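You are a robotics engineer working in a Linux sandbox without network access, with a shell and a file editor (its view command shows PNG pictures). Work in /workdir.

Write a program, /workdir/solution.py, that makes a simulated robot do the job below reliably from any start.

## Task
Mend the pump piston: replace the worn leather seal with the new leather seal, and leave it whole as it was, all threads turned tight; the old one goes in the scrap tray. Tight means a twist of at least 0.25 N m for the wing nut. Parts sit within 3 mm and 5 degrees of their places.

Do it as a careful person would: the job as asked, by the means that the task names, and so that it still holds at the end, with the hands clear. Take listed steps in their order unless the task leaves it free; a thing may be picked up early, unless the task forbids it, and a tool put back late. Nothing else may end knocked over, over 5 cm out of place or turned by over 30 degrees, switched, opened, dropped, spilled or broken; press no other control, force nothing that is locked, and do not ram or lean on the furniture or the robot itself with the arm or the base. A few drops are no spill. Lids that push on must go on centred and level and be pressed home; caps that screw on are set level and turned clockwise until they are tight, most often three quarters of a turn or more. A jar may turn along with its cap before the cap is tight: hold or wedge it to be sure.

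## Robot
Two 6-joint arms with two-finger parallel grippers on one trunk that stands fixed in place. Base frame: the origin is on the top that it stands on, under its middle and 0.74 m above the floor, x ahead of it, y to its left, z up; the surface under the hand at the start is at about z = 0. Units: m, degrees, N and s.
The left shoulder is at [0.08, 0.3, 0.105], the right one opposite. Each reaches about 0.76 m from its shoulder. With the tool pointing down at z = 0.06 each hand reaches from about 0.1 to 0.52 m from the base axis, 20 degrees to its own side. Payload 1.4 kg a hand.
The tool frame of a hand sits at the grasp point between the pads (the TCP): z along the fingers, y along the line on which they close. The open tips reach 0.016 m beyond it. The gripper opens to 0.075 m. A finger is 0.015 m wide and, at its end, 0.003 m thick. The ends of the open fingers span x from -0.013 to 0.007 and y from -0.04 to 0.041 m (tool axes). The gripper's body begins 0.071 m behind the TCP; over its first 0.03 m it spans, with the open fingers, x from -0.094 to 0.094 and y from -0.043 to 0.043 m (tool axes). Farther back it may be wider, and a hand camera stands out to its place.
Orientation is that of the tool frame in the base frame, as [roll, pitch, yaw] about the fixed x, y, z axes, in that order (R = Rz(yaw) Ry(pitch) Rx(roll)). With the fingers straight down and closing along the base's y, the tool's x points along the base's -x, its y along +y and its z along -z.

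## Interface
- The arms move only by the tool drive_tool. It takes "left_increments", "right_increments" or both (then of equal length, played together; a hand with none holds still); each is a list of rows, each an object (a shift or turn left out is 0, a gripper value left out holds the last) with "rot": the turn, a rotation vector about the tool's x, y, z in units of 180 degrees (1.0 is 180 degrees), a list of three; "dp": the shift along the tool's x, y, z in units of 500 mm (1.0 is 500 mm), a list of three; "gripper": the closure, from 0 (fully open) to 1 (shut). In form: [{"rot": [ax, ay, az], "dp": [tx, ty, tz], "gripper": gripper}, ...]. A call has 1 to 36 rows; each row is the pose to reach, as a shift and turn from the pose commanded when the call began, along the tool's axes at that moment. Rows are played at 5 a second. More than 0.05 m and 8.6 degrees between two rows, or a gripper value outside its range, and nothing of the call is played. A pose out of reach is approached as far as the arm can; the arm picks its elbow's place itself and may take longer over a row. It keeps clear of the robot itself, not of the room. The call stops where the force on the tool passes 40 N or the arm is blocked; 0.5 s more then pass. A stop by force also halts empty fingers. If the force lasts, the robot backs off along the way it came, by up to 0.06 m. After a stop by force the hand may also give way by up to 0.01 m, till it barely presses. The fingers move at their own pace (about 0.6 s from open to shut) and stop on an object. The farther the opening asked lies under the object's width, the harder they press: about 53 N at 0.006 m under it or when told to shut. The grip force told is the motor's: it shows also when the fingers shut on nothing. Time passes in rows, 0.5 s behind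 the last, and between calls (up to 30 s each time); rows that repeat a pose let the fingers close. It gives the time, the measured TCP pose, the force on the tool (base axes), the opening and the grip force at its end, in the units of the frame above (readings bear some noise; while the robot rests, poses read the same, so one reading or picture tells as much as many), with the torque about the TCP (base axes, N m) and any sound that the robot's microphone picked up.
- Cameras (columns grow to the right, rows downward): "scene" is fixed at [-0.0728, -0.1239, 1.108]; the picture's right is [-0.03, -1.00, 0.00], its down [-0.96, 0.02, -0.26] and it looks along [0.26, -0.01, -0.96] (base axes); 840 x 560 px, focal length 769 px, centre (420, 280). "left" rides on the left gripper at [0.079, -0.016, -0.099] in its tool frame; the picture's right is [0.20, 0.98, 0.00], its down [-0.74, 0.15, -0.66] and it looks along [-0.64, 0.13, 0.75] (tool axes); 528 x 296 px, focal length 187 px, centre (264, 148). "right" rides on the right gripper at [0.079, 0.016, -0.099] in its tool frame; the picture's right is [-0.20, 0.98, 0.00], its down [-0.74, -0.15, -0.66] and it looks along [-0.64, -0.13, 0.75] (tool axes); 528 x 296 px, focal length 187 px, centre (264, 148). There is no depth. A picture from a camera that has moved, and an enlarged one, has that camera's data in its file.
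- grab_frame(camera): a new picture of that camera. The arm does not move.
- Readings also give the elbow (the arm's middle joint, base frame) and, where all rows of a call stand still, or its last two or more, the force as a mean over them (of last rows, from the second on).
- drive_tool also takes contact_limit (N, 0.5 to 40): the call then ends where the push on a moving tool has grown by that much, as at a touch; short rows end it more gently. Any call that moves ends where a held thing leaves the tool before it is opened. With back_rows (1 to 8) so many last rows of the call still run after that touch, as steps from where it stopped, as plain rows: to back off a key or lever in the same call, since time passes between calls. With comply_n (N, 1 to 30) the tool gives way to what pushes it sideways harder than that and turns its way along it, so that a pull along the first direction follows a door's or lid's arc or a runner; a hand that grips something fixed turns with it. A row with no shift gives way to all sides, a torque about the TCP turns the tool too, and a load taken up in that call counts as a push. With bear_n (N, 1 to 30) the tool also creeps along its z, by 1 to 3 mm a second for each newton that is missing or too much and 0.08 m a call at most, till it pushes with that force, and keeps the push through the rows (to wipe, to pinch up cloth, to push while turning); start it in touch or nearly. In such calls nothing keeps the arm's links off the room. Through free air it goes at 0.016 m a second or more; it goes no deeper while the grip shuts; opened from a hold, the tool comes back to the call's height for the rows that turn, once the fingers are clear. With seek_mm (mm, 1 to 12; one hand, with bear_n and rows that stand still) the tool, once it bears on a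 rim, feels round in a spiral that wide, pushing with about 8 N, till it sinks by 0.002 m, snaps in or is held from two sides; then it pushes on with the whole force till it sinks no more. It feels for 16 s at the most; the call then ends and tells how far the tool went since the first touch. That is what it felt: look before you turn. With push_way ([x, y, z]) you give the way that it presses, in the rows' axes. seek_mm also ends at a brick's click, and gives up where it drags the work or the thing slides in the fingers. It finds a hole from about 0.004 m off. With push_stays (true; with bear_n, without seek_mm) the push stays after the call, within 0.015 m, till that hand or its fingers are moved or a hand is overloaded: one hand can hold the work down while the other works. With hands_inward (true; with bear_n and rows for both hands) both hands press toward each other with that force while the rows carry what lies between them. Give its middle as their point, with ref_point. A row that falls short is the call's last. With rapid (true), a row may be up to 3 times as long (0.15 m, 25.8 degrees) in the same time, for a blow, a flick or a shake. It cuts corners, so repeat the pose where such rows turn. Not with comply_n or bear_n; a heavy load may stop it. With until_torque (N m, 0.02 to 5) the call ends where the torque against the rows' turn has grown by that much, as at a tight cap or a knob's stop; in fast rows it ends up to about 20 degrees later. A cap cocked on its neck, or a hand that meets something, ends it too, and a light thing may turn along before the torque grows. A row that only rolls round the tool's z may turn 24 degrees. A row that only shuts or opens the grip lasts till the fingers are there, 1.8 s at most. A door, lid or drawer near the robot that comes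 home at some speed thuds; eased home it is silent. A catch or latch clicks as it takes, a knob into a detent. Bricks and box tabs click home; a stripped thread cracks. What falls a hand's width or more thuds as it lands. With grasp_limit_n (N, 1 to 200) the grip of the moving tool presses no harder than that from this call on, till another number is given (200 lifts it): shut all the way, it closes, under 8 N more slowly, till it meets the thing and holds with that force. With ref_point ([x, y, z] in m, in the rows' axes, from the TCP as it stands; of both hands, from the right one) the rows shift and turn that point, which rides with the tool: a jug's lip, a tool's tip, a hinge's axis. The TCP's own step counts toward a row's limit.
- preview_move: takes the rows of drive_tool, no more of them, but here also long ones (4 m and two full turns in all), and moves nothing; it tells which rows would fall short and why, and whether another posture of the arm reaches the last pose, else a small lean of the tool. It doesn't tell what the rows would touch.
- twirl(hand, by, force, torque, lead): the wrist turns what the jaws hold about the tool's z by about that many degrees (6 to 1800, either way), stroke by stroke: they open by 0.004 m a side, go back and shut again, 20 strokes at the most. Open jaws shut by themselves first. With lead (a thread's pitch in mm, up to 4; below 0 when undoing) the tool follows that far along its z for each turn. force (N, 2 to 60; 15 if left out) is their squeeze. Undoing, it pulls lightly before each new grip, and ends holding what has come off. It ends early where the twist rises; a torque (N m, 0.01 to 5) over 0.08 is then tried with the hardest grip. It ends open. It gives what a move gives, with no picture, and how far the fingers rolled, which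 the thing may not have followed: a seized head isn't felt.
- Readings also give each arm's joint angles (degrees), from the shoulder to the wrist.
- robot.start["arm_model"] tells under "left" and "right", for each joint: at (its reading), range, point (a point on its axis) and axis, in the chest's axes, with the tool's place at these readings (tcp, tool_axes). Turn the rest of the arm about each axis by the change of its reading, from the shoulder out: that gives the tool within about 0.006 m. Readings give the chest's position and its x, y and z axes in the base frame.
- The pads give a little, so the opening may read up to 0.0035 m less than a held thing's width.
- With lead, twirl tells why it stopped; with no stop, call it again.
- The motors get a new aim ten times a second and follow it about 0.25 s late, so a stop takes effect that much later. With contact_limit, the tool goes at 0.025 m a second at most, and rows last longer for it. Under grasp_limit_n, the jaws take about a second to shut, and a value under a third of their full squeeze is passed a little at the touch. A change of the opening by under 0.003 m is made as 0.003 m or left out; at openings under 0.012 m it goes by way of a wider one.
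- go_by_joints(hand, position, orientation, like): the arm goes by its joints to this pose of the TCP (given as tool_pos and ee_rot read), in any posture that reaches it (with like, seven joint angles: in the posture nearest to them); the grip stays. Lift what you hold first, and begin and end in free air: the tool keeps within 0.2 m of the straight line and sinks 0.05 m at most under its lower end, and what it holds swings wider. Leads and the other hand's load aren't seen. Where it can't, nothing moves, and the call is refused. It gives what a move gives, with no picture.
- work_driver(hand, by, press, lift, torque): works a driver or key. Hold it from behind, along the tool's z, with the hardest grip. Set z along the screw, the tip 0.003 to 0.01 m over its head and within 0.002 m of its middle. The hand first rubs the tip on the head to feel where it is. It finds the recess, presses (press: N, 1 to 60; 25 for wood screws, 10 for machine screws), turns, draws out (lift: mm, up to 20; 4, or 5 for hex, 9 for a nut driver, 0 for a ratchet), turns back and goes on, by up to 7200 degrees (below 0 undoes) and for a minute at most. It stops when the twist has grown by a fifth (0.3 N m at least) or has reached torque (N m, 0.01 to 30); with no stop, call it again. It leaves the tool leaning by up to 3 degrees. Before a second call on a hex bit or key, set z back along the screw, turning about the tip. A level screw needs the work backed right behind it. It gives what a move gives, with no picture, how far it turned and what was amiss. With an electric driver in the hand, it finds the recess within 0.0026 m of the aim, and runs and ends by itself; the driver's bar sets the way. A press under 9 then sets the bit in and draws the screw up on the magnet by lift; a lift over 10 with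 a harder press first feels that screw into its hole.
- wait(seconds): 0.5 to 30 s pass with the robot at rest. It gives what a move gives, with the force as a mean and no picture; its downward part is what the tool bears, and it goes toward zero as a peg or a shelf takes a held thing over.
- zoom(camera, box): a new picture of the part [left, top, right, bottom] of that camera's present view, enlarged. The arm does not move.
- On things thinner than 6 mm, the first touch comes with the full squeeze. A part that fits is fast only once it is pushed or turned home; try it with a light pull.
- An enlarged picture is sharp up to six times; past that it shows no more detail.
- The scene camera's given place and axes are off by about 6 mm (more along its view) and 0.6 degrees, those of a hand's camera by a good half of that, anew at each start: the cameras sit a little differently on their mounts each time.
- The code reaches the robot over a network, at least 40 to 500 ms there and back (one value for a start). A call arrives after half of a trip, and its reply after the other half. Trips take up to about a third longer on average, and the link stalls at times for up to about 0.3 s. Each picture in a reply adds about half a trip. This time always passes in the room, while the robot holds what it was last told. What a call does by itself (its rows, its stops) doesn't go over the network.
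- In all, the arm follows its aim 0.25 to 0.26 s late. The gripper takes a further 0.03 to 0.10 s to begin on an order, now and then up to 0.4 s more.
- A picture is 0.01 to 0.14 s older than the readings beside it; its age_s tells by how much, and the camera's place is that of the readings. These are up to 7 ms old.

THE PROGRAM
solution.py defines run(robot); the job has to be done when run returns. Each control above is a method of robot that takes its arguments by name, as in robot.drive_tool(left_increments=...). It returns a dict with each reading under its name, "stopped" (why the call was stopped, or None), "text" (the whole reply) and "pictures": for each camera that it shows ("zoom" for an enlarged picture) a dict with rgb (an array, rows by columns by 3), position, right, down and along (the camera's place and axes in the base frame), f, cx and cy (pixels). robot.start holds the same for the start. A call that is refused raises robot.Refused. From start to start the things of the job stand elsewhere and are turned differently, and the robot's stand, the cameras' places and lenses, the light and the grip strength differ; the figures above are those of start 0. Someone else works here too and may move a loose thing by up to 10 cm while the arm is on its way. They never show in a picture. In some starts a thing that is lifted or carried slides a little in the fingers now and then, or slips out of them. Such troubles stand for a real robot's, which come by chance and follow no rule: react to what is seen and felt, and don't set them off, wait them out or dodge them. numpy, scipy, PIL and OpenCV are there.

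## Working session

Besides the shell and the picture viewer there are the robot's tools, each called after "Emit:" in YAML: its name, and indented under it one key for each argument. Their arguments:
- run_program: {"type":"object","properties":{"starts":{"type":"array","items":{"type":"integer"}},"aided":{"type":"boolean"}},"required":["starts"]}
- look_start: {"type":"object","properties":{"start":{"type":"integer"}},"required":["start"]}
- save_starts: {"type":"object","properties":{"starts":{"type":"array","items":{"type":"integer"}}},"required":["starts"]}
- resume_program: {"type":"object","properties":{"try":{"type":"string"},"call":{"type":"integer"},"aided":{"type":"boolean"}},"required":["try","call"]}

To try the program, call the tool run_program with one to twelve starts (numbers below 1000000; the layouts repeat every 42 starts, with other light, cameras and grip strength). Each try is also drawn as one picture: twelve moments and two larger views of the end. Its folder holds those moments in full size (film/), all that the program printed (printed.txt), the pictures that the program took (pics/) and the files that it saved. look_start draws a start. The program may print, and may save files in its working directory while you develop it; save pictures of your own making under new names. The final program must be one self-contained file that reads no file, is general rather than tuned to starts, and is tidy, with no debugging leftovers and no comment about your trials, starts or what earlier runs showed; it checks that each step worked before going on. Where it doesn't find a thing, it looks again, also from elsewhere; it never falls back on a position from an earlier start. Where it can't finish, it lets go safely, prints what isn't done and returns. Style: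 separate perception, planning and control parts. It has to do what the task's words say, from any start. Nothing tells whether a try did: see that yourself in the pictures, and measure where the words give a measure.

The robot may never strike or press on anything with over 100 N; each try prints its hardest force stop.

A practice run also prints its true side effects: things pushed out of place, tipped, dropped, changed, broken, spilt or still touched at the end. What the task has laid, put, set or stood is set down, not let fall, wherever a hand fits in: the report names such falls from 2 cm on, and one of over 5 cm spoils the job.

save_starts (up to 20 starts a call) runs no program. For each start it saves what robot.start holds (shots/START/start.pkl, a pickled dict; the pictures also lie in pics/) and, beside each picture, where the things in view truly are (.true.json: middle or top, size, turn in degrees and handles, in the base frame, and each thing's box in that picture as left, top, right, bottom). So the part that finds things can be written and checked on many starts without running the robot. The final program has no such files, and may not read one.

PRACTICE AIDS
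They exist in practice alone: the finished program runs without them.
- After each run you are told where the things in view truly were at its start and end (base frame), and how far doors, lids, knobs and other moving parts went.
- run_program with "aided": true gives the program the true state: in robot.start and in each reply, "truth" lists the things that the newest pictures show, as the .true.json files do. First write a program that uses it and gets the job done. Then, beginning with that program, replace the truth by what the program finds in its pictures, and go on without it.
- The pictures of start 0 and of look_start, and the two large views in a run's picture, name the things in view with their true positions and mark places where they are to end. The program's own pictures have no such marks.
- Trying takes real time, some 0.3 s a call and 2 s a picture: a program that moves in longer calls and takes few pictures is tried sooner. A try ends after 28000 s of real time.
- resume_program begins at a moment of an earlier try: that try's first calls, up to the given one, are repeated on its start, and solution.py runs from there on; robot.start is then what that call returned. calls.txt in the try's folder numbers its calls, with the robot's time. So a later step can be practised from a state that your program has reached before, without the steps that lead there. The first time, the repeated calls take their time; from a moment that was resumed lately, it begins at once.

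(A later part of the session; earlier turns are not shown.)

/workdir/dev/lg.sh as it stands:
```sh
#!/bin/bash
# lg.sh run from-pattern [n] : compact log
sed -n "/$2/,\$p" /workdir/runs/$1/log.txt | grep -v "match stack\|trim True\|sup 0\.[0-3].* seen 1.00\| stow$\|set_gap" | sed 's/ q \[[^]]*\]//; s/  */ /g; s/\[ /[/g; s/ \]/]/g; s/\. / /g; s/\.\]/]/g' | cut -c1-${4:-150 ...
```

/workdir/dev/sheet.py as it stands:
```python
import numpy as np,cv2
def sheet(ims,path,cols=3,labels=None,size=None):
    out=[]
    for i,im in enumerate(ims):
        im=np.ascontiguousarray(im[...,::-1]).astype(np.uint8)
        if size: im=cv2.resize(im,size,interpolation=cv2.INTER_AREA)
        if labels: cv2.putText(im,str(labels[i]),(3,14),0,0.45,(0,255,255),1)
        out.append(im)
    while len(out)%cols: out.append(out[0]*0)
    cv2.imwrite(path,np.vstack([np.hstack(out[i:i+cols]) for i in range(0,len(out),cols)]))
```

```bash
cd /workdir && cat src/90_job.py; cat dev/harness.py
```

```text
# ======================================================================== the job

class Job:
    """Does, one after another, whichever step the state of the bench calls for."""

    MOST_SETBACKS = 5
    MOST_STEPS = 32
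    MOST_MOVES = 6
    OLD_STACK = [WORN_SEAL, FOLLOWER, SPACER, NUT]
    NEW_STACK = [NEW_SEAL, FOLLOWER, SPACER, NUT]
    BENCH_MIDDLE, BENCH_RADIUS = np.array([0.3, 0.0, 0.0]), 0.65

    def __init__(self, robot):
        self.bench = Bench()
        self.scene = Camera(robot, "scene")
        self.refusal = robot.Refused
        left, right = Arm(robot, "left"), Arm(robot, "right")
        self.hands = [Hand(left, right, self.bench), Hand(right, left, self.bench)]
        self.fitter = None
        self.moves = Counter()
        self.tight = self.inspected = False

    # ---- finding things

    def scene_picture(self, points=None):
        return self.scene.picture(self.scene.whole.pose, points)

    def clear_view(self):
        for hand in self.hands:
            hand.stow()

    def outlooks(self):
        """Cameras that overlook the bench, each with what stands in its way: the fixed one as things
        are and with the arms aside, then each hand's from several sides."""
        def fixed():
            return self.scene_picture, Group([arm_shape(hand.arm, hand.arm.joints) for hand in self.hands])

        yield fixed()
        if not all(hand.stowed for hand in self.hands):
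            self.clear_view()
            yield fixed()
        for hand in sorted(self.hands, key=lambda hand: hand is not self.fitter):
            for swing in (-55, 0, 55):
                hand.fold(hand.LOOKOUT + np.eye(6)[0] * swing * DEG)
                yield hand.arm.picture, hand.arm.cover()
            yield fixed()
            hand.stow()

    def search_bench(self, thing, shape=None, outlooks=None):
        """Looks for a thing all over the bench, from so many outlooks. Tells whether it showed."""
        bench = self.bench
        for picture, cover in itertools.islice(self.outlooks(), outlooks):
            cover = Group([cover, bench.cover(thing)])
            pose = search(picture, thing, self.BENCH_MIDDLE, self.BENCH_RADIUS, cover, shape)
            if pose is not None:
                bench.stand(thing, shifted(pose, -UP * pose[2, 3]))
                bench.lost.discard(thing)
                return True
        return False

    def survey(self):
        """Finds the piston, the things for the job and what stands in the way."""
        bench = self.bench
        assembled = Group([PISTON.shape, *((part.shape, frame(None, UP * part.seat))
                                           for part in (WORN_SEAL, FOLLOWER, SPACER))])
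        for thing, shape in ((PISTON, assembled), (NEW_SEAL, None), (TRAY, None)):
            if thing not in bench.poses and not self.search_bench(thing, shape):
                raise Setback(f"the {thing.name} is nowhere to be seen")
            for part in self.OLD_STACK:
                bench.poses[part] = shifted(bench.poses[PISTON], UP * part.seat)
        self.clear_view()
        bench.views = [self.scene.whole, self.scene_picture()]
        self.search_bench(TRAY, outlooks=1)
        self.search_bench(LEAFLET, outlooks=1)
        self.fitter = min(self.hands, key=lambda hand: (strain_at_nut(hand.arm, bench.rod()),
                                                        np.linalg.norm(hand.arm.chain.base - bench.rod())))

    def find(self, thing):
        """Looks for a lost thing: on the rod, where it was last, and then all over the bench."""
        bench = self.bench
        place = bench.poses[thing][:3, 3]
        hand = self.call(min(self.hands, key=lambda hand: (hand.stowed, hand is not self.fitter)))
        if isinstance(thing, Part) and np.linalg.norm((place - bench.rod())[:2]) < 30 * MM:
            if hand.view_from_above(bench.rod(70 * MM), 220 * MM):
                heights = np.arange(thing.seat, ROD_TOP + MM, 4 * MM)
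                yaws = np.arange(0, thing.symmetry + DEG, 10 * DEG)
                if hand.see_on_rod(thing, heights, yaws)[1] is not None:
                    return bench.lost.discard(thing)
        else:
            bench.poses[thing] = shifted(bench.poses[thing], -UP * place[2])
        if hand.view_from_above(place * [1, 1, 0], 260 * MM) and hand.see_on_table(thing):
            return None
        if not self.search_bench(thing):
            raise Setback(f"the {thing.name} is nowhere to be seen")

    # ---- choosing

    def call(self, hand):
        """Gives a hand the bench to itself, ready for fine work."""
        for other in self.hands:
            if other is not hand:
                other.stow()
        if len(hand.arm.model.sightings) < 3:
            hand.calibrate()
        return hand

    def parking_stations(self, hand, part):
        """Places where a hand may leave a part, within easy reach of the hand that needs it next."""
        bench, receiver = self.bench, self.fitter
        if part is WORN_SEAL:
            receiver = min(self.hands, key=lambda h: np.linalg.norm(h.arm.chain.base - bench.poses[TRAY][:3, 3]))
        spots = parking_spots(bench, receiver.arm, part, receiver.obstacles(without=[part]))
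        obstacles = hand.obstacles(without=[part])
        return (Station(spot, 30 * MM, obstacles) for spot in itertools.islice(spots, 60))

    def choose(self, part, goals_of):
        """The hand, and the lean of its fingers, that best carry a part to one of its goals."""
        options = []
        for hand in self.hands:
            source = hand.station_of(part)
            for goal in goals_of(hand):
                merit, pitch = plan_carry(hand.arm, part, source, goal)
                options.append((merit * (1 if hand.arm.model.sightings else 0.5), pitch, hand))
        merit, pitch, hand = max(options, key=lambda option: option[0], default=(0, None, None))
        return (hand, pitch) if merit > 0 else (None, None)

    # ---- steps

    def park(self, hand):
        """Puts the held part on a bare place of the table."""
        arm, part = hand.arm, hand.arm.part
        hand.see_held()
        best = (0.0, None)
        for station in self.parking_stations(hand, part):
            merit = best_yaw(arm, part, arm.grip, station)[0] * steadiness(arm, station.position)
            best = max(best, (merit, station), key=lambda option: option[0])
            if merit > 0.6:
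                break
        if best[1] is None:
            raise Setback(f"there is no room to put the {part.name} aside")
        hand.set_down(best[1])

    def put_aside(self, part):
        """Takes a part off the rod, or from an awkward place, to a handy one."""
        self.moves[part] += 1
        if self.moves[part] > self.MOST_MOVES:
            raise Setback(f"putting the {part.name} aside does not help")
        if part is NUT and part in self.bench.stack():
            hand, self.tight = self.call(self.fitter), False
            NutTurner(hand, 1).unscrew()
        else:
            hand, pitch = self.choose(part, lambda h: itertools.islice(self.parking_stations(h, part), 0, None, 9))
            if hand is None:
                raise Setback(f"no hand can take the {part.name}")
            self.call(hand).take(part, pitch)
        self.park(hand)

    def scrap(self, part):
        """Takes a part to the tray."""
        def goals_of(hand):
            return tray_stations(self.bench, hand.arm, hand.obstacles(without=[part, TRAY]))

        hand, pitch = self.choose(part, goals_of)
        if hand is None:
            return self.put_aside(part)
        self.call(hand).take(part, pitch)
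        hand.see_held()
        if not (hand.view_from_above(self.bench.poses[TRAY][:3, 3], 260 * MM) and hand.see_on_table(TRAY)):
            raise Setback("the tray does not show")
        hand.set_down(max(goals_of(hand), key=lambda goal: best_yaw(hand.arm, part, hand.arm.grip, goal)))

    def fit(self, part):
        """Takes a part to its seat on the rod."""
        hand, pitch = self.choose(part, lambda hand: [hand.rod_station(part, part.seat)])
        if hand is None:
            return self.put_aside(part)
        self.call(hand).take(part, pitch)
        hand.see_held()
        hand.put_on_rod()

    def start_nut(self):
        hand = self.call(self.fitter)
        if best_yaw(hand.arm, NUT, grip_of(NUT, NUT_PITCH), hand.station_of(NUT))[0] <= 0:
            return self.put_aside(NUT)
        hand.take(NUT, NUT_PITCH)
        hand.see_held()
        NutTurner(hand, -1).start()

    def tighten(self):
        self.tight = NutTurner(self.call(self.fitter), -1).screw_down()
        if not self.tight:
            print("The wing nut does not run down to its seat; taking it off to start it again.")
            self.put_aside(NUT)

    def inspect(self):
        """Looks from above whether the worn seal still lies in the tray."""
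        self.clear_view()
        known = {thing: self.bench.poses[thing] for thing in (TRAY, WORN_SEAL)}
        if not all(self.search_bench(thing, outlooks=1) for thing in known):
            self.bench.poses.update(known)
        self.inspected = True

    def next_step(self):
        """The step to take now, with its arguments; None when the job is done."""
        bench = self.bench
        if self.fitter is None:
            return self.survey, ()
        for hand in self.hands:
            if hand.arm.part:
                return self.park, (hand,)
        if bench.lost:
            return self.find, (next(iter(bench.lost)),)
        stack = bench.stack()
        in_order = all(part is wanted and (part is NUT or bench.is_seated(part))
                       for part, wanted in zip(stack, self.NEW_STACK))
        if not in_order:
            return (self.scrap if stack[-1] is WORN_SEAL else self.put_aside), (stack[-1],)
        if not bench.is_in_tray(WORN_SEAL):
            return self.scrap, (WORN_SEAL,)
        if len(stack) < 3:
            return self.fit, (self.NEW_STACK[len(stack)],)
        if NUT not in stack:
            return self.start_nut, ()
        if not self.tight:
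            return self.tighten, ()
        return None if self.inspected else (self.inspect, ())

    def attempt(self, action, *arguments):
        """Does something, and tells whether it went without a setback."""
        try:
            action(*arguments)
        except (Setback, self.refusal) as setback:
            print(f"Setback: {setback}")
            return False
        return True

    def work(self):
        """Takes steps until the job is done or there have been too many setbacks. Tells which."""
        setbacks = 0
        for _ in range(self.MOST_STEPS):
            step = self.next_step()
            if step is None:
                return True
            if not self.attempt(step[0], *step[1]):
                setbacks += 1
                for hand in self.hands:
                    if not hand.stowed:
                        self.attempt(hand.retreat)
            if setbacks >= self.MOST_SETBACKS:
                break
        return False

    def give_up(self):
        """Puts down what is held, and says what is left to do."""
        bench = self.bench
        for hand in self.hands:
            if hand.arm.part and not self.attempt(self.park, hand):
                self.attempt(hand.put_down_anyhow)
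        if self.fitter is None:
            return print("Not done: the things for the job were not found, so nothing was touched.")
        left = [f"the {part.name} is not on its seat" for part in self.NEW_STACK
                if part in bench.lost or not bench.is_seated(part)]
        if WORN_SEAL in bench.lost or not bench.is_in_tray(WORN_SEAL):
            left.append("the worn seal is not in the scrap tray")
        if not self.tight:
            left.append("the wing nut has not been turned tight")
        print("Not done: " + "; ".join(left or ["the last look at the work"]) + ".")


def run(robot):
    job = Job(robot)
    if job.work():
        print("Done: the new seal is fitted, the wing nut is tight and the worn seal lies in the tray.")
    else:
        job.give_up()
    for hand in job.hands:
        job.attempt(hand.stow)


# ---- development harness
import pickle as _pk, time as _time, os as _os, json as _json, glob as _glob, io as _io
np.set_printoptions(precision=2, suppress=True, linewidth=200)
_LOG = open('log.txt', 'w'); _S = dict(clock=0, calls=0, pic=0, depth=0, fits=[], job=None, robot=None)
def log(*a): print('%5.1f #%-3d' % (_S['clock'], _S['calls']) + '  ' * _S['depth'], *a, file=_LOG, flush=True)
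class _Spy:
    def __init__(s, r): s.r = r; s.start = r.start; s.Refused = r.Refused
    def __getattr__(s, n):
        f = getattr(s.r, n)
        def g(**k):
            try: r = f(**k)
            except s.Refused as e:
                _S['calls'] += 1; log('REFUSED', n, e); raise
            _S['calls'] += 1; _S['clock'] = r.get('clock', _S['clock'])
            x = [l for l in r['text'].split('\n') if l and not l.startswith(('clock', 'left_', 'right_', 'chest ', 'left joints allow', 'right joints allow'))]
            if n in ('drive_tool', 'go_by_joints', 'wait') and (x or r['stopped']): log('!!', n, r['stopped'] if str(r['stopped']) not in r['text'] else '', ' | '.join(x)[:400])
            return r
        return g
def _name(shape):
    for t in (PISTON, TRAY, LEAFLET, NEW_SEAL, FOLLOWER, SPACER, NUT):
        if t.shape is shape: return t.name.split()[-1]
    return 'stack' if isinstance(shape, Group) and shape.members[0][0] is PISTON.shape else 'fingers'
_match = match; _IMS = {}
def match(view, shape, guesses, spread, cover=Shape(), *a, **k):
    m = _match(view, shape, guesses, spread, cover, *a, **k)
    if not hasattr(view, 'tag'): view.tag = _S['calls']
    if view.tag not in _IMS:
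        _IMS.clear(); _IMS[view.tag] = cv2.resize(view.rgb, None, fx=2, fy=2)[..., ::-1].copy(); cv2.imwrite('raw%03d.png' % view.tag, view.rgb[..., ::-1], [cv2.IMWRITE_PNG_COMPRESSION, 1])
    im = _IMS[view.tag]
    col = (255, 255, 0) if m.support > 0.4 else (0, 0, 255)
    for u in view.project(edges_in_sight(view, shape, m.pose, cover)[0]) * 2: cv2.circle(im, tuple(int(x) for x in np.round((u - 0.5) * 16)), 13, col, -1, cv2.LINE_AA, 4)
    cv2.imwrite('fit%03d.jpg' % view.tag, im)
    g = min(guesses, key=lambda g: np.linalg.norm(difference(m.pose, g) * [1, 1, 1, .03, .03, .03]))
    log('match', _name(shape), 'pic', view.tag, 'sup %.2f seen %.2f' % (m.support, m.seen), 'at', (m.pose[:3, 3] * 1e3).round(1), 'd', (difference(m.pose, g) * ([1e3] * 3 + [57.3] * 3)).round(1))
    _S['fits'].append(dict(tag=view.tag, name=_name(shape), pose=m.pose, guess=g, cam=view.pose, f=view.focal, c=view.centre, support=m.support, tools=[(h.arm.side, h.arm.pose, h.arm.gap, h.arm.part and h.arm.part.name, h.arm.grip) for h in _S['job'].hands], poses={t.name: p for t, p in _S['job'].bench.poses.items()}))
    return m
def _fmt(x):
    if isinstance(x, Thing): return x.name
    if isinstance(x, Hand): return x.arm.side
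    if isinstance(x, Station): return 'St%s' % (x.position * 1e3).round(0)
    if isinstance(x, np.ndarray): return str(((x[:3, 3] if x.shape == (4, 4) else x) * 1e3).round(1)) if x.shape in ((4, 4), (3,)) else '.'
    if isinstance(x, (tuple, list)): return '(' + ' '.join(map(_fmt, x[:4])) + ')'
    if isinstance(x, float): return '%.3f' % x
    return str(x) if isinstance(x, (int, str, bool, type(None), np.bool_)) else '.'
def _trace(cls, names, after=None):
    for n in names:
        if not hasattr(cls, n): continue
        def wrap_(f, n=n):
            def g(self, *a, **k):
                if after is None: log(n, *map(_fmt, a))
                _S['depth'] += 1; c0 = _S['calls']
                try: r = f(self, *a, **k)
                except Exception as e:
                    _S['depth'] -= 1
                    if not getattr(e, 'told', 0): e.told = 1; log('SETBACK in', n, e)
                    raise
                _S['depth'] -= 1
                if after: log(n, after(self, r, *a, **k))
                elif r is not None: log('->', _fmt(r))
                return r
            return g
        setattr(cls, n, wrap_(getattr(cls, n)))
_ft = lambda s: 'F%s Tz %.2f gap %.1f/%.0f' % (np.round(s.reading('force')), s.reading('ft_torque')[2], s.gap * 1e3, s.reading('grasp_force'))
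_trace(Arm, ['glide'], lambda s, r, path, *a, **k: '%s n%d err %s q %s at %s %s' % (s.side[0], len(path), (difference(s.pose, s.model.pose(path[-1]))[:3] * 1e3).round(1), ((s.joints - path[-1]) / DEG).round(1), (s.pose[:3, 3] * 1e3).round(0), _ft(s)))
_trace(Arm, ['trim'], lambda s, r, p, t, tol: '%s err %s' % (r, ((apply(s.pose, p) - t) * 1e3).round(1)))
_trace(Arm, ['set_gap', 'shut'], lambda s, r, *a, **k: _ft(s))
_trace(Hand, ['see_held'], lambda s, r, *a, **k: '%s grip %s tilt %.1f at %s' % (r, (s.arm.grip[:3, 3] * 1e3).round(1), angle_between(s.arm.load_pose[:3, 2], UP) / DEG, (s.arm.load_pose[:3, 3] * 1e3).round(1)))
_trace(NutTurner, ['look'], lambda s, r, *a, **k: 'foot %s height %.2f yaw %.1f hand %.1f' % ((s.foot * 1e3).round(1), s.height * 1e3, (s.yaw - s.middle) / DEG, (s.hand_yaw() - s.middle) / DEG))
_quiet = ('see_held', 'obstacles', 'check', 'holds', 'travel', 'slide', 'piston_picture', 'station_of', 'rod_station', 'backed_off', 'swing', 'view_from_above', 'see_rod', 'heading_at', 'see_on_rod', 'stack_up', 'call', 'next_step', 'work', 'parking_stations', 'pose_at', 'hand_yaw', 'look', 'seize', 'stroke', 'see_rod_and_held', 'clear_of', 'attempt', 'outlooks', 'scene_picture', 'clear_view', 'fold', 'note_turn')
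for _c in (Hand, Job, NutTurner): _trace(_c, [n for n in vars(_c) if not n.startswith('_') and callable(getattr(_c, n)) and n not in _quiet and (_c, n) != (NutTurner, 'let_go')])
_G = globals()
class _P(_pk.Pickler):
    def persistent_id(s, o):
        if isinstance(o, _Spy): return 'robot'
        if o is _S['robot'].Refused: return 'refused'
        if isinstance(o, type) and _G.get(o.__name__) is o and o.__module__ == __name__: return o.__name__
        if isinstance(o, Thing): return next(k for k, v in _G.items() if v is o and k.isupper())
class _U(_pk.Unpickler):
    def persistent_load(s, i): return _S['robot'] if i == 'robot' else _S['robot'].Refused if i == 'refused' else _G[i]
View.__getstate__ = lambda s: {k: v for k, v in s.__dict__.items() if k not in ('edge_maps', 'tints', 'smooth', 'maps')}
def _set(s, d): s.__dict__.update(d); s.maps = {}; s.smooth = cv2.GaussianBlur(s.rgb.astype(np.float32), (0, 0), 0.7)
View.__setstate__ = _set
def checkpoint():
    with open('state%03d.pkl' % _S['calls'], 'wb') as f: _P(f).dump(_S['job'])
    _pk.dump(_S['fits'], open('fits.pkl', 'wb'))
_next = Job.next_step
def _step(self):
    _S['job'] = self; checkpoint(); return _next(self)
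Job.next_step = _step
_run = run
def run(robot):
    t = _time.time(); _S['robot'] = spy = _Spy(robot)
    try:
        if robot.start.get('clock', 1) > 0:
            path = open('/workdir/dev/resume.txt').read().strip()
            _S['job'] = job = _U(open('/workdir/runs/' + path, 'rb')).load(); _S['calls'] = int(path[-7:-4]); _S['clock'] = robot.start.get('clock', 0)
            _G.get('experiment', lambda job, robot: job.work())(job, spy)
        else: _run(spy)
    finally:
        _pk.dump(_S['fits'], open('fits.pkl', 'wb')); log('end; real %.0f cpu %.0f' % (_time.time() - t, _time.process_time()))
        for h in _S['job'].hands: log(h.arm.side, 'errors', h.arm.model.errors / h.arm.model.SPREAD, 'lead', (h.arm.lead / DEG).ravel(), 'break', (h.arm.breakaway / DEG)[:, [1, 3, 4]].ravel())
```

```bash
cd /workdir && grep -n "SETBACK" runs/019_*/log.txt | cut -c1-200; dev/lg.sh 019_start4 "calibrate" 45 170
```

```text
runs/019_start14/log.txt:336:311.4 #185     SETBACK in lift the follower left the fingers
runs/019_start18/log.txt:226:244.9 #135     SETBACK in set_down the follower left the fingers
runs/019_start18/log.txt:587:782.8 #571     SETBACK in start_on_rod the spacer does not go onto the rod
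runs/019_start4/log.txt:31: 31.2 #19    SETBACK in calibrate the right hand cannot make out the piston
 19.1 #15 calibrate
 26.3 #16 glide r n17 err [0.4 2.1 -1.8] at [238 -298 189] F[-1 -2 -2] Tz 0.02 gap 74.9/0
 26.3 #17 match fingers pic 17 sup 1.00 seen 1.00 at [241.8 -298.3 187.8] d [1 -1.7 1.4 0 0 -0]
 31.2 #18 glide r n12 err [0.1 -0.7 0.4] at [242 -291 180] F[-0 1 1] Tz 0.03 gap 74.9/0
 31.2 #19 SETBACK in calibrate the right hand cannot make out the piston
 31.2 #19 retreat
 33.1 #20 put_aside wing nut
 33.1 #20 calibrate
 36.6 #21 glide r n11 err [-0.4 0.6 -0.7] at [239 -298 188] F[0 -0 0] Tz -0.04 gap 74.9/0
 41.2 #23 glide r n11 err [0.1 -0.4 0] at [242 -291 180] F[-0 -0 -1] Tz 0.05 gap 74.9/0
 41.2 #24 unscrew
 41.2 #24 approach
 44.1 #25 glide r n6 err [0.2 0.5 -1.4] at [257 -291 194] F[1 -1 -0] Tz -0.04 gap 74.9/0
 46.2 #26 glide r n5 err [-1.9 0 0.1] at [264 -291 142] F[0 0 1] Tz 0.03 gap 74.9/0
 46.2 #27 match nut pic 27 sup 0.74 seen 1.00 at [266.6 -291 114.4] d [-0.4 -0.1 0.5 -0.3 0.1 0.3]
 46.2 #27 look foot [267 -290.9 -0.2] height 114.10 yaw -2.2 hand 0.3
 48.2 #28 glide r n1 err [-0.8 -0.1 -0.1] at [265 -291 136] F[2 -0 2] Tz -0.02 gap 74.9/0
 48.2 #29 match nut pic 29 sup 0.67 seen 1.00 at [266.3 -290.6 114.8] d [-0.6 0.2 0.7 0.1 -0.3 -0.1]
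 48.2 #29 look foot [266.9 -290.8 -0] height 114.07 yaw -2.6 hand -2.6
 50.8 #30 shut F[0 0 -0] Tz 0.00 gap 48.2/60
 55.2 #31 glide r n16 err [-0.1 -0.5 -0.1] at [267 -292 137] F[1 0 0] Tz -0.08 gap 48.2/60
 59.0 #33 glide r n9 err [1.1 0.5 -0.9] at [268 -289 136] F[3 -0 1] Tz 0.05 gap 74.9/0
 59.0 #34 match nut pic 34 sup 0.82 seen 1.00 at [266.6 -291 114.2] d [-0.1 0.1 -0.1 -0.1 0.1 -0.2]
 59.0 #34 look foot [266.7 -291.1 -0.1] height 114.24 yaw -91.0 hand -90.0
 62.1 #36 shut F[1 1 0] Tz -0.01 gap 48.2/60
 64.9 #37 glide r n9 err [0.1 0 -0.3] at [267 -292 137] F[0 0 2] Tz -0.10 gap 48.2/60
 68.7 #39 glide r n9 err [-0.8 0.5 -1] at [266 -290 137] F[-1 -1 -1] Tz 0.05 gap 74.9/0
 68.7 #40 match nut pic 40 sup 0.83 seen 1.00 at [266.8 -290.5 115.9] d [0.1 0.8 1 -0.3 0.1 0.4]
 68.7 #40 look foot [266.7 -291.3 -0] height 115.11 yaw -92.0 hand -91.5
 70.7 #41 shut F[0 0 1] Tz 0.03 gap 48.2/60
 73.5 #42 glide r n9 err [0.1 -0.3 -0.7] at [267 -292 137] F[-1 2 0] Tz -0.11 gap 48.2/60
 77.3 #44 glide r n9 err [-0.6 -0.1 -1.2] at [266 -290 137] F[-1 -0 -2] Tz 0.05 gap 74.9/0
 77.3 #45 match nut pic 45 sup 0.77 seen 1.00 at [266.7 -291.5 115.7] d [-0 0.1 0 -0 -0.1 -0.5]
 77.3 #45 look foot [266.7 -291.6 -0.2] height 115.84 yaw -92.4 hand -91.0
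 79.2 #46 shut F[1 -0 0] Tz 0.03 gap 48.2/60
 82.0 #47 glide r n9 err [0.1 0.5 -0.2] at [267 -292 138] F[1 -1 1] Tz -0.11 gap 48.2/60
 85.8 #49 glide r n9 err [0.3 0.8 -0.8] at [267 -290 138] F[-0 -0 -1] Tz 0.08 gap 74.9/0
 85.8 #50 match nut pic 50 sup 0.81 seen 1.00 at [266.7 -290.6 116.7] d [0.1 0.5 0.3 0.1 -0.5 1.1]
 85.8 #50 look foot [266.6 -291.1 -0.3] height 116.49 yaw -92.3 hand -92.4
 87.8 #51 shut F[0 -0 -1] Tz -0.01 gap 48.2/60
 90.6 #52 glide r n9 err [0.4 -0.2 0.3] at [267 -292 139] F[-0 2 1] Tz -0.15 gap 48.2/60
 94.5 #54 glide r n9 err [-0 -0.1 -0.1] at [267 -290 140] F[1 -1 0] Tz 0.05 gap 74.9/0
 94.5 #55 match nut pic 55 sup 0.76 seen 1.00 at [266.7 -291.1 117.5] d [0.2 0.2 0.3 -0 -0.2 0.1]
 94.5 #55 look foot [266.5 -291.3 -0.1] height 117.36 yaw -91.2 hand -90.9
 96.5 #56 shut F[-2 0 -0] Tz -0.04 gap 48.2/60
```

```bash
cd /workdir && cat dev/lib.py dev/data.py; cat shots/4/*scene*.true.json 2>/dev/null | head -50; ls shots/4 shots/4/*
```

```text
import glob
from data import *
for _f in sorted(glob.glob('/workdir/src/*.py')): exec(compile(open(_f).read(),_f,'exec'))
def draw(v,X,col=(0,255,255),im=None,k=1,r=10):
    im=cv2.resize(v.rgb,None,fx=k,fy=k,interpolation=cv2.INTER_CUBIC) if im is None else im
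    for u in v.project(X)*k:
        if np.abs(u).max()<5e3: cv2.circle(im,tuple(int(x) for x in np.round((u-0.5)*16)),r,col,-1,cv2.LINE_AA,4)
    return im
def drawshape(v,shape,pose,cover=Shape(),col=(0,255,255),im=None,k=1,r=10): return draw(v,edges_in_sight(v,shape,pose,cover)[0],col,im,k,r)
def tpose(t): return frame(turn_z(np.radians(t['yaw']+90)),t['centre'][:2]+[t['foot_top_z'][0]])
def crop(v,im,P,h,k=1):
    c=(v.project(np.array(P,float))*k).astype(int); im=np.pad(im,((2*h,2*h),(2*h,2*h),(0,0))); c=np.clip(c,-h,np.array(im.shape[1::-1])-3*h)
    return im[c[1]+h:c[1]+3*h,c[0]+h:c[0]+3*h]
def fitview(run,f):
    rgb=cv2.imread(f'/workdir/runs/{run}/raw{f["tag"]:03d}.png')[...,::-1].copy()
    return View(dict(rgb=rgb,f=f['f'],cx=f['c'][0],cy=f['c'][1],right=f['cam'][:3,0],down=f['cam'][:3,1],along=f['cam'][:3,2],position=f['cam'][:3,3]))
def fits(run): return pickle.load(open(f'/workdir/runs/{run}/fits.pkl','rb'))
def fcover(f): return Group([(fingers_shape(g),p) for s,p,g,*_ in f['tools']])
def refine(build,p0,cases,sig=1.0,symmetric=True,prior=1.0):
    """cases: (view,pose,cover); Gauss-Newton over shape parameters and poses"""
    p=np.array(p0,float); poses=[c[1] for c in cases]
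    for scale in (3,2.5,2,2,1.5,1.5,1.2,1.2):
        H=np.eye(len(p))/prior**2; g=(np.array(p0)-p)/prior**2; sup=[]
        for i,(v,_,cover) in enumerate(cases):
            m=align(v,build(p),poses[i],np.r_[[3*MM]*3,2*DEG,2*DEG,(0.01 if symmetric else 3)*DEG],cover,(scale,scale)); poses[i]=T=m.pose; sup.append(m.support)
            eye=apply(inverse(T),v.eye)
            def pts(q): return [np.vstack(c) for c in zip(*build(q).edges(eye))]
            X,t=pts(p); ok=~build(p).hides(X,eye)&~cover.hides(apply(T,X),v.eye)&v.inside(v.project(apply(T,X)))
            W=apply(T,X[ok]); u=v.project(W); n=v.normals(W,t[ok]@T[:3,:3].T); off,c=v.nearest_edges(u,n,scale)
            w=np.minimum(c/10,1)*(c>2)/(1+(off/(0.5*scale))**2); J=[]
            for k in range(len(p)):
                X2=pts(p+1e-4*np.eye(len(p))[k])[0]
                if len(X2)!=len(X): X2=2*X-pts(p-1e-4*np.eye(len(p))[k])[0]
                J.append(((v.project(apply(T,X2[ok]))-u)*n).sum(1)/1e-4)
            for k in range(6): J.append(((v.project(apply(displaced(T,np.eye(6)[k]*1e-6),X[ok]))-u)*n).sum(1)/1e-6)
            J=np.array(J).T; A=J.T*w@J; b=J.T*w@off; N=len(p); A[N:,N:]+=np.diag(1/np.r_[[2*MM]*3,[1*DEG]*3]**2)
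            S=A[:N,N:]@np.linalg.inv(A[N:,N:]); H+=A[:N,:N]-S@A[N:,:N]; g+=b[:N]-S@b[N:]
        p=p+np.linalg.solve(H,g)
    print(p,'sd',np.sqrt(np.diag(np.linalg.inv(H))),'support',np.array(sup)); return p,poses
class _U(pickle.Unpickler):
    def persistent_load(s,i): return None if i in ('robot','refused') else globals()[i]
def _set(s, d): s.__dict__.update(d); s.maps = {}; s.smooth = cv2.GaussianBlur(s.rgb.astype(np.float32), (0, 0), 0.7)
View.__setstate__=_set
def state(run,k=-1):
    fs=sorted(glob.glob(f'/workdir/runs/{run}/state*.pkl')); f=fs[k] if k<len(fs) and k<20 else f'/workdir/runs/{run}/state{k:03d}.pkl'
    return _U(open(f,'rb')).load()
import sys,glob,json,pickle,os
sys.path.insert(0,'/workdir/dev')
import numpy as np,cv2
from sheet import sheet
np.set_printoptions(precision=2,suppress=True,linewidth=170)
STARTS=[s for s in range(40) if s!=28]
def load(s):
    st=pickle.load(open(f'/workdir/shots/{s}/start.pkl','rb')); T={}
    for f in glob.glob(f'/workdir/shots/{s}/pics/*.true.json'):
        d=json.load(open(f)); d=d if isinstance(d,list) else d.get('things',d)
        for t in d:
            if 'centre' in t: T[t['name']]=t
    return st,T
def pic(path):
    p=json.load(open(path+'.json')); p['rgb']=cv2.imread(path+'.png')[...,::-1].copy(); return p
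shots/4/start.pkl

shots/4:
pics
start.pkl

shots/4/pics:
000_left.json
000_left.png
000_left.true.json
000_right.json
000_right.png
000_right.true.json
000_scene.json
000_scene.png
000_scene.true.json
```

```bash
cd /workdir && sed -n 205,262p runs/019_start18/log.txt | sed 's/ q \[[^]]*\]//; s/  */ /g' | cut -c1-170; echo ......; sed -n 530,610p runs/019_start18/log.txt | sed 's/ q \[[^]]*\]//; s/  */ /g' | cut -c1-170
```

```text
225.3 #127 -> True
225.3 #127 put_aside follower
225.3 #127 choose follower .
225.3 #127 -> (left 0.262)
225.3 #127 stow
225.3 #127 take follower 0.262
231.4 #128 glide l n6 err [ 2.3 -1.5 2.2] at [250. 35. 160.] F[ 0. -2. 1.] Tz 0.11 gap 39.3/0
231.4 #128 close_on follower [256.8 23.7 76. ] -0.952 [ 5.7 0. 28.5]
233.5 #129 glide l n5 err [0.5 0.4 0.1] at [256. 26. 111.] F[2. 0. 1.] Tz -0.05 gap 39.3/0
233.5 #129 trim True err [-0. 0.9 0.1]
235.0 #130 glide l n2 err [ 0.1 -0.1 2.7] at [256. 26. 107.] F[-2. 2. -0.] Tz -0.01 gap 39.3/0
236.5 #131 glide l n2 err [0.2 0.2 1.3] at [256. 26. 106.] F[0. 0. 0.] Tz 0.00 gap 39.3/0
238.7 #132 shut F[-0. 1. 1.] Tz -0.02 gap 23.7/34
238.7 #132 lift 0.135
241.0 #133 glide l n6 err [-1.4 2. -3. ] at [253. 27. 172.] F[-2. 3. -4.] Tz 0.00 gap 23.7/34
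241.0 #133 park left
241.0 #134 match follower pic 134 sup 0.90 seen 0.88 at [254.8 25. 142. ] d [ 0.8 -0.4 0. -0.1 0. 0. ]
241.0 #134 see_held True grip [ 4.8 0.4 29.8] tilt 0.7 at [254.8 25. 142. ]
241.0 #134 set_down St[137. -76. 0.]
244.9 #135 !! drive_tool stopped in row 9 (left hand): the held thing left the tool; the commanded pose is now the measured one
244.9 #135 glide l n6 err [-5.8 0.7 -2.9] at [130. -73. 67.] F[-0. 0. -0.] Tz 0.01 gap 0.0/44
244.9 #135 SETBACK in set_down the follower left the fingers
244.9 #135 retreat
247.1 #137 set_gap F[ 0. -0. 0.] Tz 0.02 gap 25.1/0
249.2 #138 glide l n5 err [0.4 0.1 0.1] at [129. -60. 121.] F[ 1. -3. 2.] Tz -0.05 gap 25.1/0
249.2 #138 find follower
249.2 #138 stow
249.2 #138 search_bench follower
249.2 #140 match follower pic 140 sup 0.17 seen 0.89 at [341. 263.5 -0.7] d [-9. -6.5 -0.7 0.1 0. -0. ]
249.2 #141 match follower pic 141 sup 0.14 seen 1.00 at [602.2 439.9 -0.7] d [17.2 -5.1 -0.7 0.6 -0.1 -0. ]
249.2 #142 match follower pic 142 sup 0.19 seen 0.81 at [344.1 265.4 -0.5] d [19.1 -4.6 -0.5 0.1 -0.2 0. ]
249.2 #143 match follower pic 143 sup 0.11 seen 0.74 at [347.9 264.6 -0.1] d [ 2.9 19.6 -0.1 0.1 0.2 -0. ]
249.2 #144 match follower pic 144 sup 0.16 seen 1.00 at [606.1 431.7 0.1] d [ 6.1 11.7 0.1 0.3 -0. -0. ]
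249.2 #144 stow
262.0 #145 glide l n31 err [-2.5 -0.4 -3.2] at [ 58. 510. 228.] F[-2. 1. 1.] Tz 0.06 gap 74.7/0
262.0 #145 stow
262.0 #147 match follower pic 147 sup 0.84 seen 1.00 at [130. -70.6 -0.4] d [ 0. -0.6 -0.4 -0. 0. -0. ]
262.0 #147 -> True
262.0 #147 scrap worn seal
262.0 #147 choose worn seal .
262.0 #147 -> (right 0.140)
262.0 #147 stow
262.0 #147 calibrate
271.9 #148 glide r n26 err [-3.9 -3. -5.6] at [225. -27. 197.] F[-2. -2. -3.] Tz -0.09 gap 75.0/0
271.9 #149 match fingers pic 149 sup 1.00 seen 1.00 at [221.7 -30.6 201.6] d [ 0.9 1.4 -0.6 -0. -0. -0. ]
271.9 #149 match stack pic 149 sup 0.77 seen 1.00 at [256.6 57.1 13.3] d [-0.2 33.5 13.3 5.8 -1.7 0.5]
275.2 #150 glide r n6 err [-0.8 -3. -4.8] at [248. -12. 191.] F[2. 2. 3.] Tz -0.09 gap 75.0/0
275.2 #151 match stack pic 151 sup 0.70 seen 1.00 at [256.5 26.1 1. ] d [-0.3 2.4 1. 0.2 -0.2 0.3]
278.6 #152 glide r n6 err [-2.9 -6.8 -7.7] at [251. 8. 163.] F[0. 1. 1.] Tz -0.06 gap 75.0/0
278.6 #153 match stack pic 153 sup 0.73 seen 0.99 at [257.9 23.3 -0.3] d [ 1.2 -0.4 -0.3 -0.2 -0.2 0.2]
285.4 #154 glide r n23 err [ -4.1 -4.4 -12. ] at [245. 11. 158.] F[-0. -1. -1.] Tz 0.11 gap 75.0/0
285.4 #155 match stack pic 155 sup 0.78 seen 0.99 at [257.4 24.4 -0.1] d [ 0.6 0.7 -0.1 -0.1 -0.3 -0.2]
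288.5 #156 glide r n6 err [-0.4 -0.6 -4.6] at [242. 10. 184.] F[3. 4. 4.] Tz -0.07 gap 75.0/0
288.5 #157 match stack pic 157 sup 0.80 seen 1.00 at [256.8 24.6 -0.5] d [-0. 1. -0.5 0. -0.1 0.1]
291.6 #158 glide r n6 err [-2.2 -4. -3.1] at [249. 9. 167.] F[2. 2. 4.] Tz -0.02 gap 75.0/0
291.6 #159 match stack pic 159 sup 0.79 seen 0.99 at [256. 24.2 -0.2] d [-0.8 0.5 -0.2 0.1 0.1 0.1]
291.6 #159 take worn seal 0.140
293.7 #160 glide r n2 err [-3.3 -5.7 -9.5] at [249. 11. 137.] F[3. 4. 2.] Tz -0.07 gap 75.0/0
......
680.4 #477 glide r n1 err [-0.6 -0.5 -5.2] at [253. 20. 144.] F[ 0. 0. -1.] Tz 0.01 gap 32.9/34
689.2 #485 trim False err [-2.8 -3.4 -3.8]
689.2 #486 match stack pic 486 sup 0.84 seen 0.76 at [256.9 24.2 -0.7] d [ 0.2 0.5 -0.7 0.1 -0.3 -0. ]
689.2 #486 match spacer pic 486 sup 0.82 seen 0.86 at [253.3 20.3 125.8] d [-0.1 -0.1 0.2 -0.1 -0.1 -0. ]
689.2 #486 see_held True grip [-1.4 -0.2 18.8] tilt 4.4 at [253.3 20.3 125.8]
691.1 #487 glide r n1 err [ 0.2 -0.4 -5.6] at [254. 20. 143.] F[-1. -2. 0.] Tz 0.00 gap 32.9/35
700.1 #495 trim False err [-0.3 -0.7 -4.2]
700.1 #496 match stack pic 496 sup 0.83 seen 0.78 at [257. 24.1 -0.3] d [ 0.3 0.4 -0.3 0.1 -0.2 -0.1]
700.1 #496 match spacer pic 496 sup 0.84 seen 0.86 at [255.9 23.3 125.1] d [-0. 0.1 0. 0.1 0.4 0. ]
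700.1 #496 see_held True grip [-1.4 -0.2 18.8] tilt 4.5 at [255.9 23.3 125.1]
701.9 #497 glide r n1 err [-0.3 -1.4 -5.6] at [254. 19. 144.] F[-2. -2. -2.] Tz 0.02 gap 32.9/34
710.8 #505 trim False err [-1.8 -3.3 -3.9]
710.8 #505 -> [256.6 23.9 -0.3]
712.3 #506 glide r n2 err [-0.8 -0.2 5.2] at [251. 16. 143.] F[ 3. 5. 11.] Tz 0.00 gap 32.9/35
712.3 #507 match stack pic 507 sup 0.82 seen 0.77 at [256.6 24.2 -1.2] d [-0.1 0.5 -1.2 0.1 -0.2 -0. ]
712.3 #507 match spacer pic 507 sup 0.84 seen 0.86 at [254.2 20.9 125.1] d [ 0.1 0.1 -0.1 0.1 -0.2 -0. ]
712.3 #507 see_held True grip [-1.5 -0.2 19. ] tilt 4.8 at [254.2 20.9 125.1]
712.3 #507 lift 0.128
714.3 #508 glide r n2 err [-1.1 -2.2 -6.1] at [250. 14. 150.] F[ 0. -0. 0.] Tz 0.01 gap 32.9/35
714.3 #508 line_up 1.025
714.3 #509 match stack pic 509 sup 0.84 seen 0.79 at [257. 23.9 -0.6] d [ 0.3 0.3 -0.6 -0. -0.2 -0. ]
714.3 #509 match spacer pic 509 sup 0.83 seen 0.85 at [253. 18.5 131.9] d [-0.1 -0.2 0.1 -0.5 -0.3 -0. ]
714.3 #509 see_held True grip [-1.3 -0.2 18.8] tilt 4.2 at [253. 18.5 131.9]
716.1 #510 glide r n1 err [ 0.2 -1. -6.2] at [255. 20. 143.] F[-2. -3. -2.] Tz -0.02 gap 32.9/34
725.0 #518 trim False err [-1.9 -3.2 -3.3]
725.0 #519 match stack pic 519 sup 0.84 seen 0.77 at [258.1 23. -0.4] d [ 1.3 -0.6 -0.4 0. -0.2 -0.3]
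725.0 #519 match spacer pic 519 sup 0.82 seen 0.86 at [254.6 20.6 126.1] d [ 0.1 0.1 -0. -0. -0. 0. ]
725.0 #519 see_held True grip [-1.4 -0.3 18.8] tilt 4.5 at [254.6 20.6 126.1]
726.9 #520 glide r n1 err [-0.2 -0.1 -5.7] at [255. 20. 143.] F[0. 0. 0.] Tz 0.00 gap 32.9/35
735.7 #528 trim False err [ 0.4 0.9 -13. ]
735.7 #529 match stack pic 529 sup 0.79 seen 0.81 at [257.3 23.4 -0.4] d [ 0.5 -0.2 -0.4 0.1 -0.2 -0.2]
735.7 #529 match spacer pic 529 sup 0.81 seen 0.85 at [257.8 23.8 116.6] d [-0.1 0. -0. 0.2 0.4 0. ]
735.7 #529 see_held True grip [-1.4 -0.2 18.8] tilt 5.0 at [257.8 23.8 116.6]
737.7 #530 glide r n2 err [-1.1 -0.7 -5.3] at [254. 19. 144.] F[-0. -2. -1.] Tz 0.00 gap 32.9/35
747.0 #538 trim False err [-3.8 -6.7 -3.7]
747.0 #539 match stack pic 539 sup 0.83 seen 0.75 at [256.3 24.1 -0.5] d [-0.5 0.5 -0.5 -0. -0.1 -0. ]
747.0 #539 match spacer pic 539 sup 0.89 seen 0.86 at [253.1 16.6 125.9] d [ 0.1 0.1 0. 0.2 0. -0. ]
747.0 #539 see_held True grip [-1.5 -0.2 18.9] tilt 4.1 at [253.1 16.6 125.9]
748.8 #540 glide r n1 err [ 0.2 -1.7 -5.2] at [254. 19. 144.] F[-0. -4. -2.] Tz 0.02 gap 32.9/34
757.9 #548 trim False err [-1.4 -2.3 -3.6]
757.9 #549 match stack pic 549 sup 0.84 seen 0.78 at [257. 23.8 -0.4] d [ 0.2 0.2 -0.4 0. -0.2 -0.1]
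757.9 #549 match spacer pic 549 sup 0.84 seen 0.86 at [254.4 21.5 126. ] d [-0.1 -0.1 0. 0.1 0.2 -0. ]
757.9 #549 see_held True grip [-1.4 -0.2 18.8] tilt 4.7 at [254.4 21.5 126. ]
759.7 #550 glide r n1 err [ 0. -1.1 -5.9] at [254. 19. 143.] F[ 1. -2. 1.] Tz 0.00 gap 32.9/34
768.6 #558 trim False err [-0.7 -1.9 -4. ]
768.6 #559 match stack pic 559 sup 0.83 seen 0.78 at [257.2 23.9 -0.6] d [ 0.4 0.3 -0.6 -0. -0.2 -0.1]
768.6 #559 match spacer pic 559 sup 0.82 seen 0.86 at [255.7 21.7 125.6] d [ 0. -0. 0. -0.2 -0.2 0. ]
768.6 #559 see_held True grip [-1.4 -0.2 18.8] tilt 4.8 at [255.7 21.7 125.6]
770.3 #560 glide r n1 err [-0.4 -1. -5.7] at [254. 20. 143.] F[-1. -3. -1.] Tz 0.04 gap 32.9/34
779.3 #568 trim False err [-2.7 -2. -3.3]
779.3 #568 -> [256.6 24. -0.6]
780.9 #569 glide r n2 err [-0.3 -0.6 5.7] at [251. 17. 143.] F[3. 4. 9.] Tz 0.00 gap 32.9/35
780.9 #570 match stack pic 570 sup 0.83 seen 0.78 at [256.9 23.9 -1. ] d [ 0.1 0.2 -1. 0. -0.2 -0.1]
780.9 #570 match spacer pic 570 sup 0.82 seen 0.86 at [254. 21.9 125.5] d [ 0.1 0. 0. -0.1 0. 0. ]
780.9 #570 see_held True grip [-1.5 -0.3 18.8] tilt 4.3 at [254. 21.9 125.5]
780.9 #570 lift 0.128
782.8 #571 glide r n2 err [-1.1 -1.7 -4.7] at [250. 16. 151.] F[1. 1. 1.] Tz 0.00 gap 32.9/35
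782.8 #571 SETBACK in start_on_rod the spacer does not go onto the rod
782.8 #571 retreat
783.7 #572 lift 0.135
785.0 #573 glide r n1 err [1.7 1.9 4. ] at [252. 18. 167.] F[-3. -3. -2.] Tz 0.00 gap 32.9/35
785.0 #573 park right
785.0 #574 match spacer pic 574 sup 0.84 seen 0.86 at [255.1 22.8 149. ] d [ 0.1 0.3 -0.1 0.1 -0.2 -0. ]
785.0 #574 see_held True grip [-1.8 -0.3 19. ] tilt 5.1 at [255.1 22.8 149. ]
785.0 #574 set_down St[137. 24. 0.]
788.1 #575 glide r n6 err [ 1.1 -1.9 -1.3] at [136. 18. 57.] F[2. 4. 1.] Tz 0.07 gap 32.9/35
788.1 #576 match spacer pic 576 sup 0.87 seen 0.86 at [137.6 21.4 38.9] d [-0.2 -0.2 0.2 -0.1 0.1 0. ]
788.1 #576 see_held True grip [-1.5 -0.2 18.7] tilt 0.8 at [137.6 21.4 38.9]
788.1 #576 lower [136.8 23.7 0. ] 1.076
790.8 #577 glide r n6 err [1. 0.8 3.3] at [136. 21. 19.] F[2. 4. 6.] Tz -0.03 gap 32.9/35
790.8 #577 -> True
790.8 #577 let_go
791.9 #578 set_gap F[-0. -2. 1.] Tz 0.00 gap 45.8/0
794.0 #579 glide r n5 err [0.3 1.6 0.8] at [132. 17. 75.] F[1. 1. 1.] Tz 0.03 gap 45.8/0
794.0 #579 see_on_table spacer
794.0 #580 match spacer pic 580 sup 0.90 seen 1.00 at [138.4 25.4 -0. ] d [ 0.6 0.8 -0.7 0.1 -0. 0. ]
794.0 #580 -> True
794.0 #580 fit spacer
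794.0 #580 choose spacer .
794.0 #580 -> (right 0.140)
794.0 #580 stow
```

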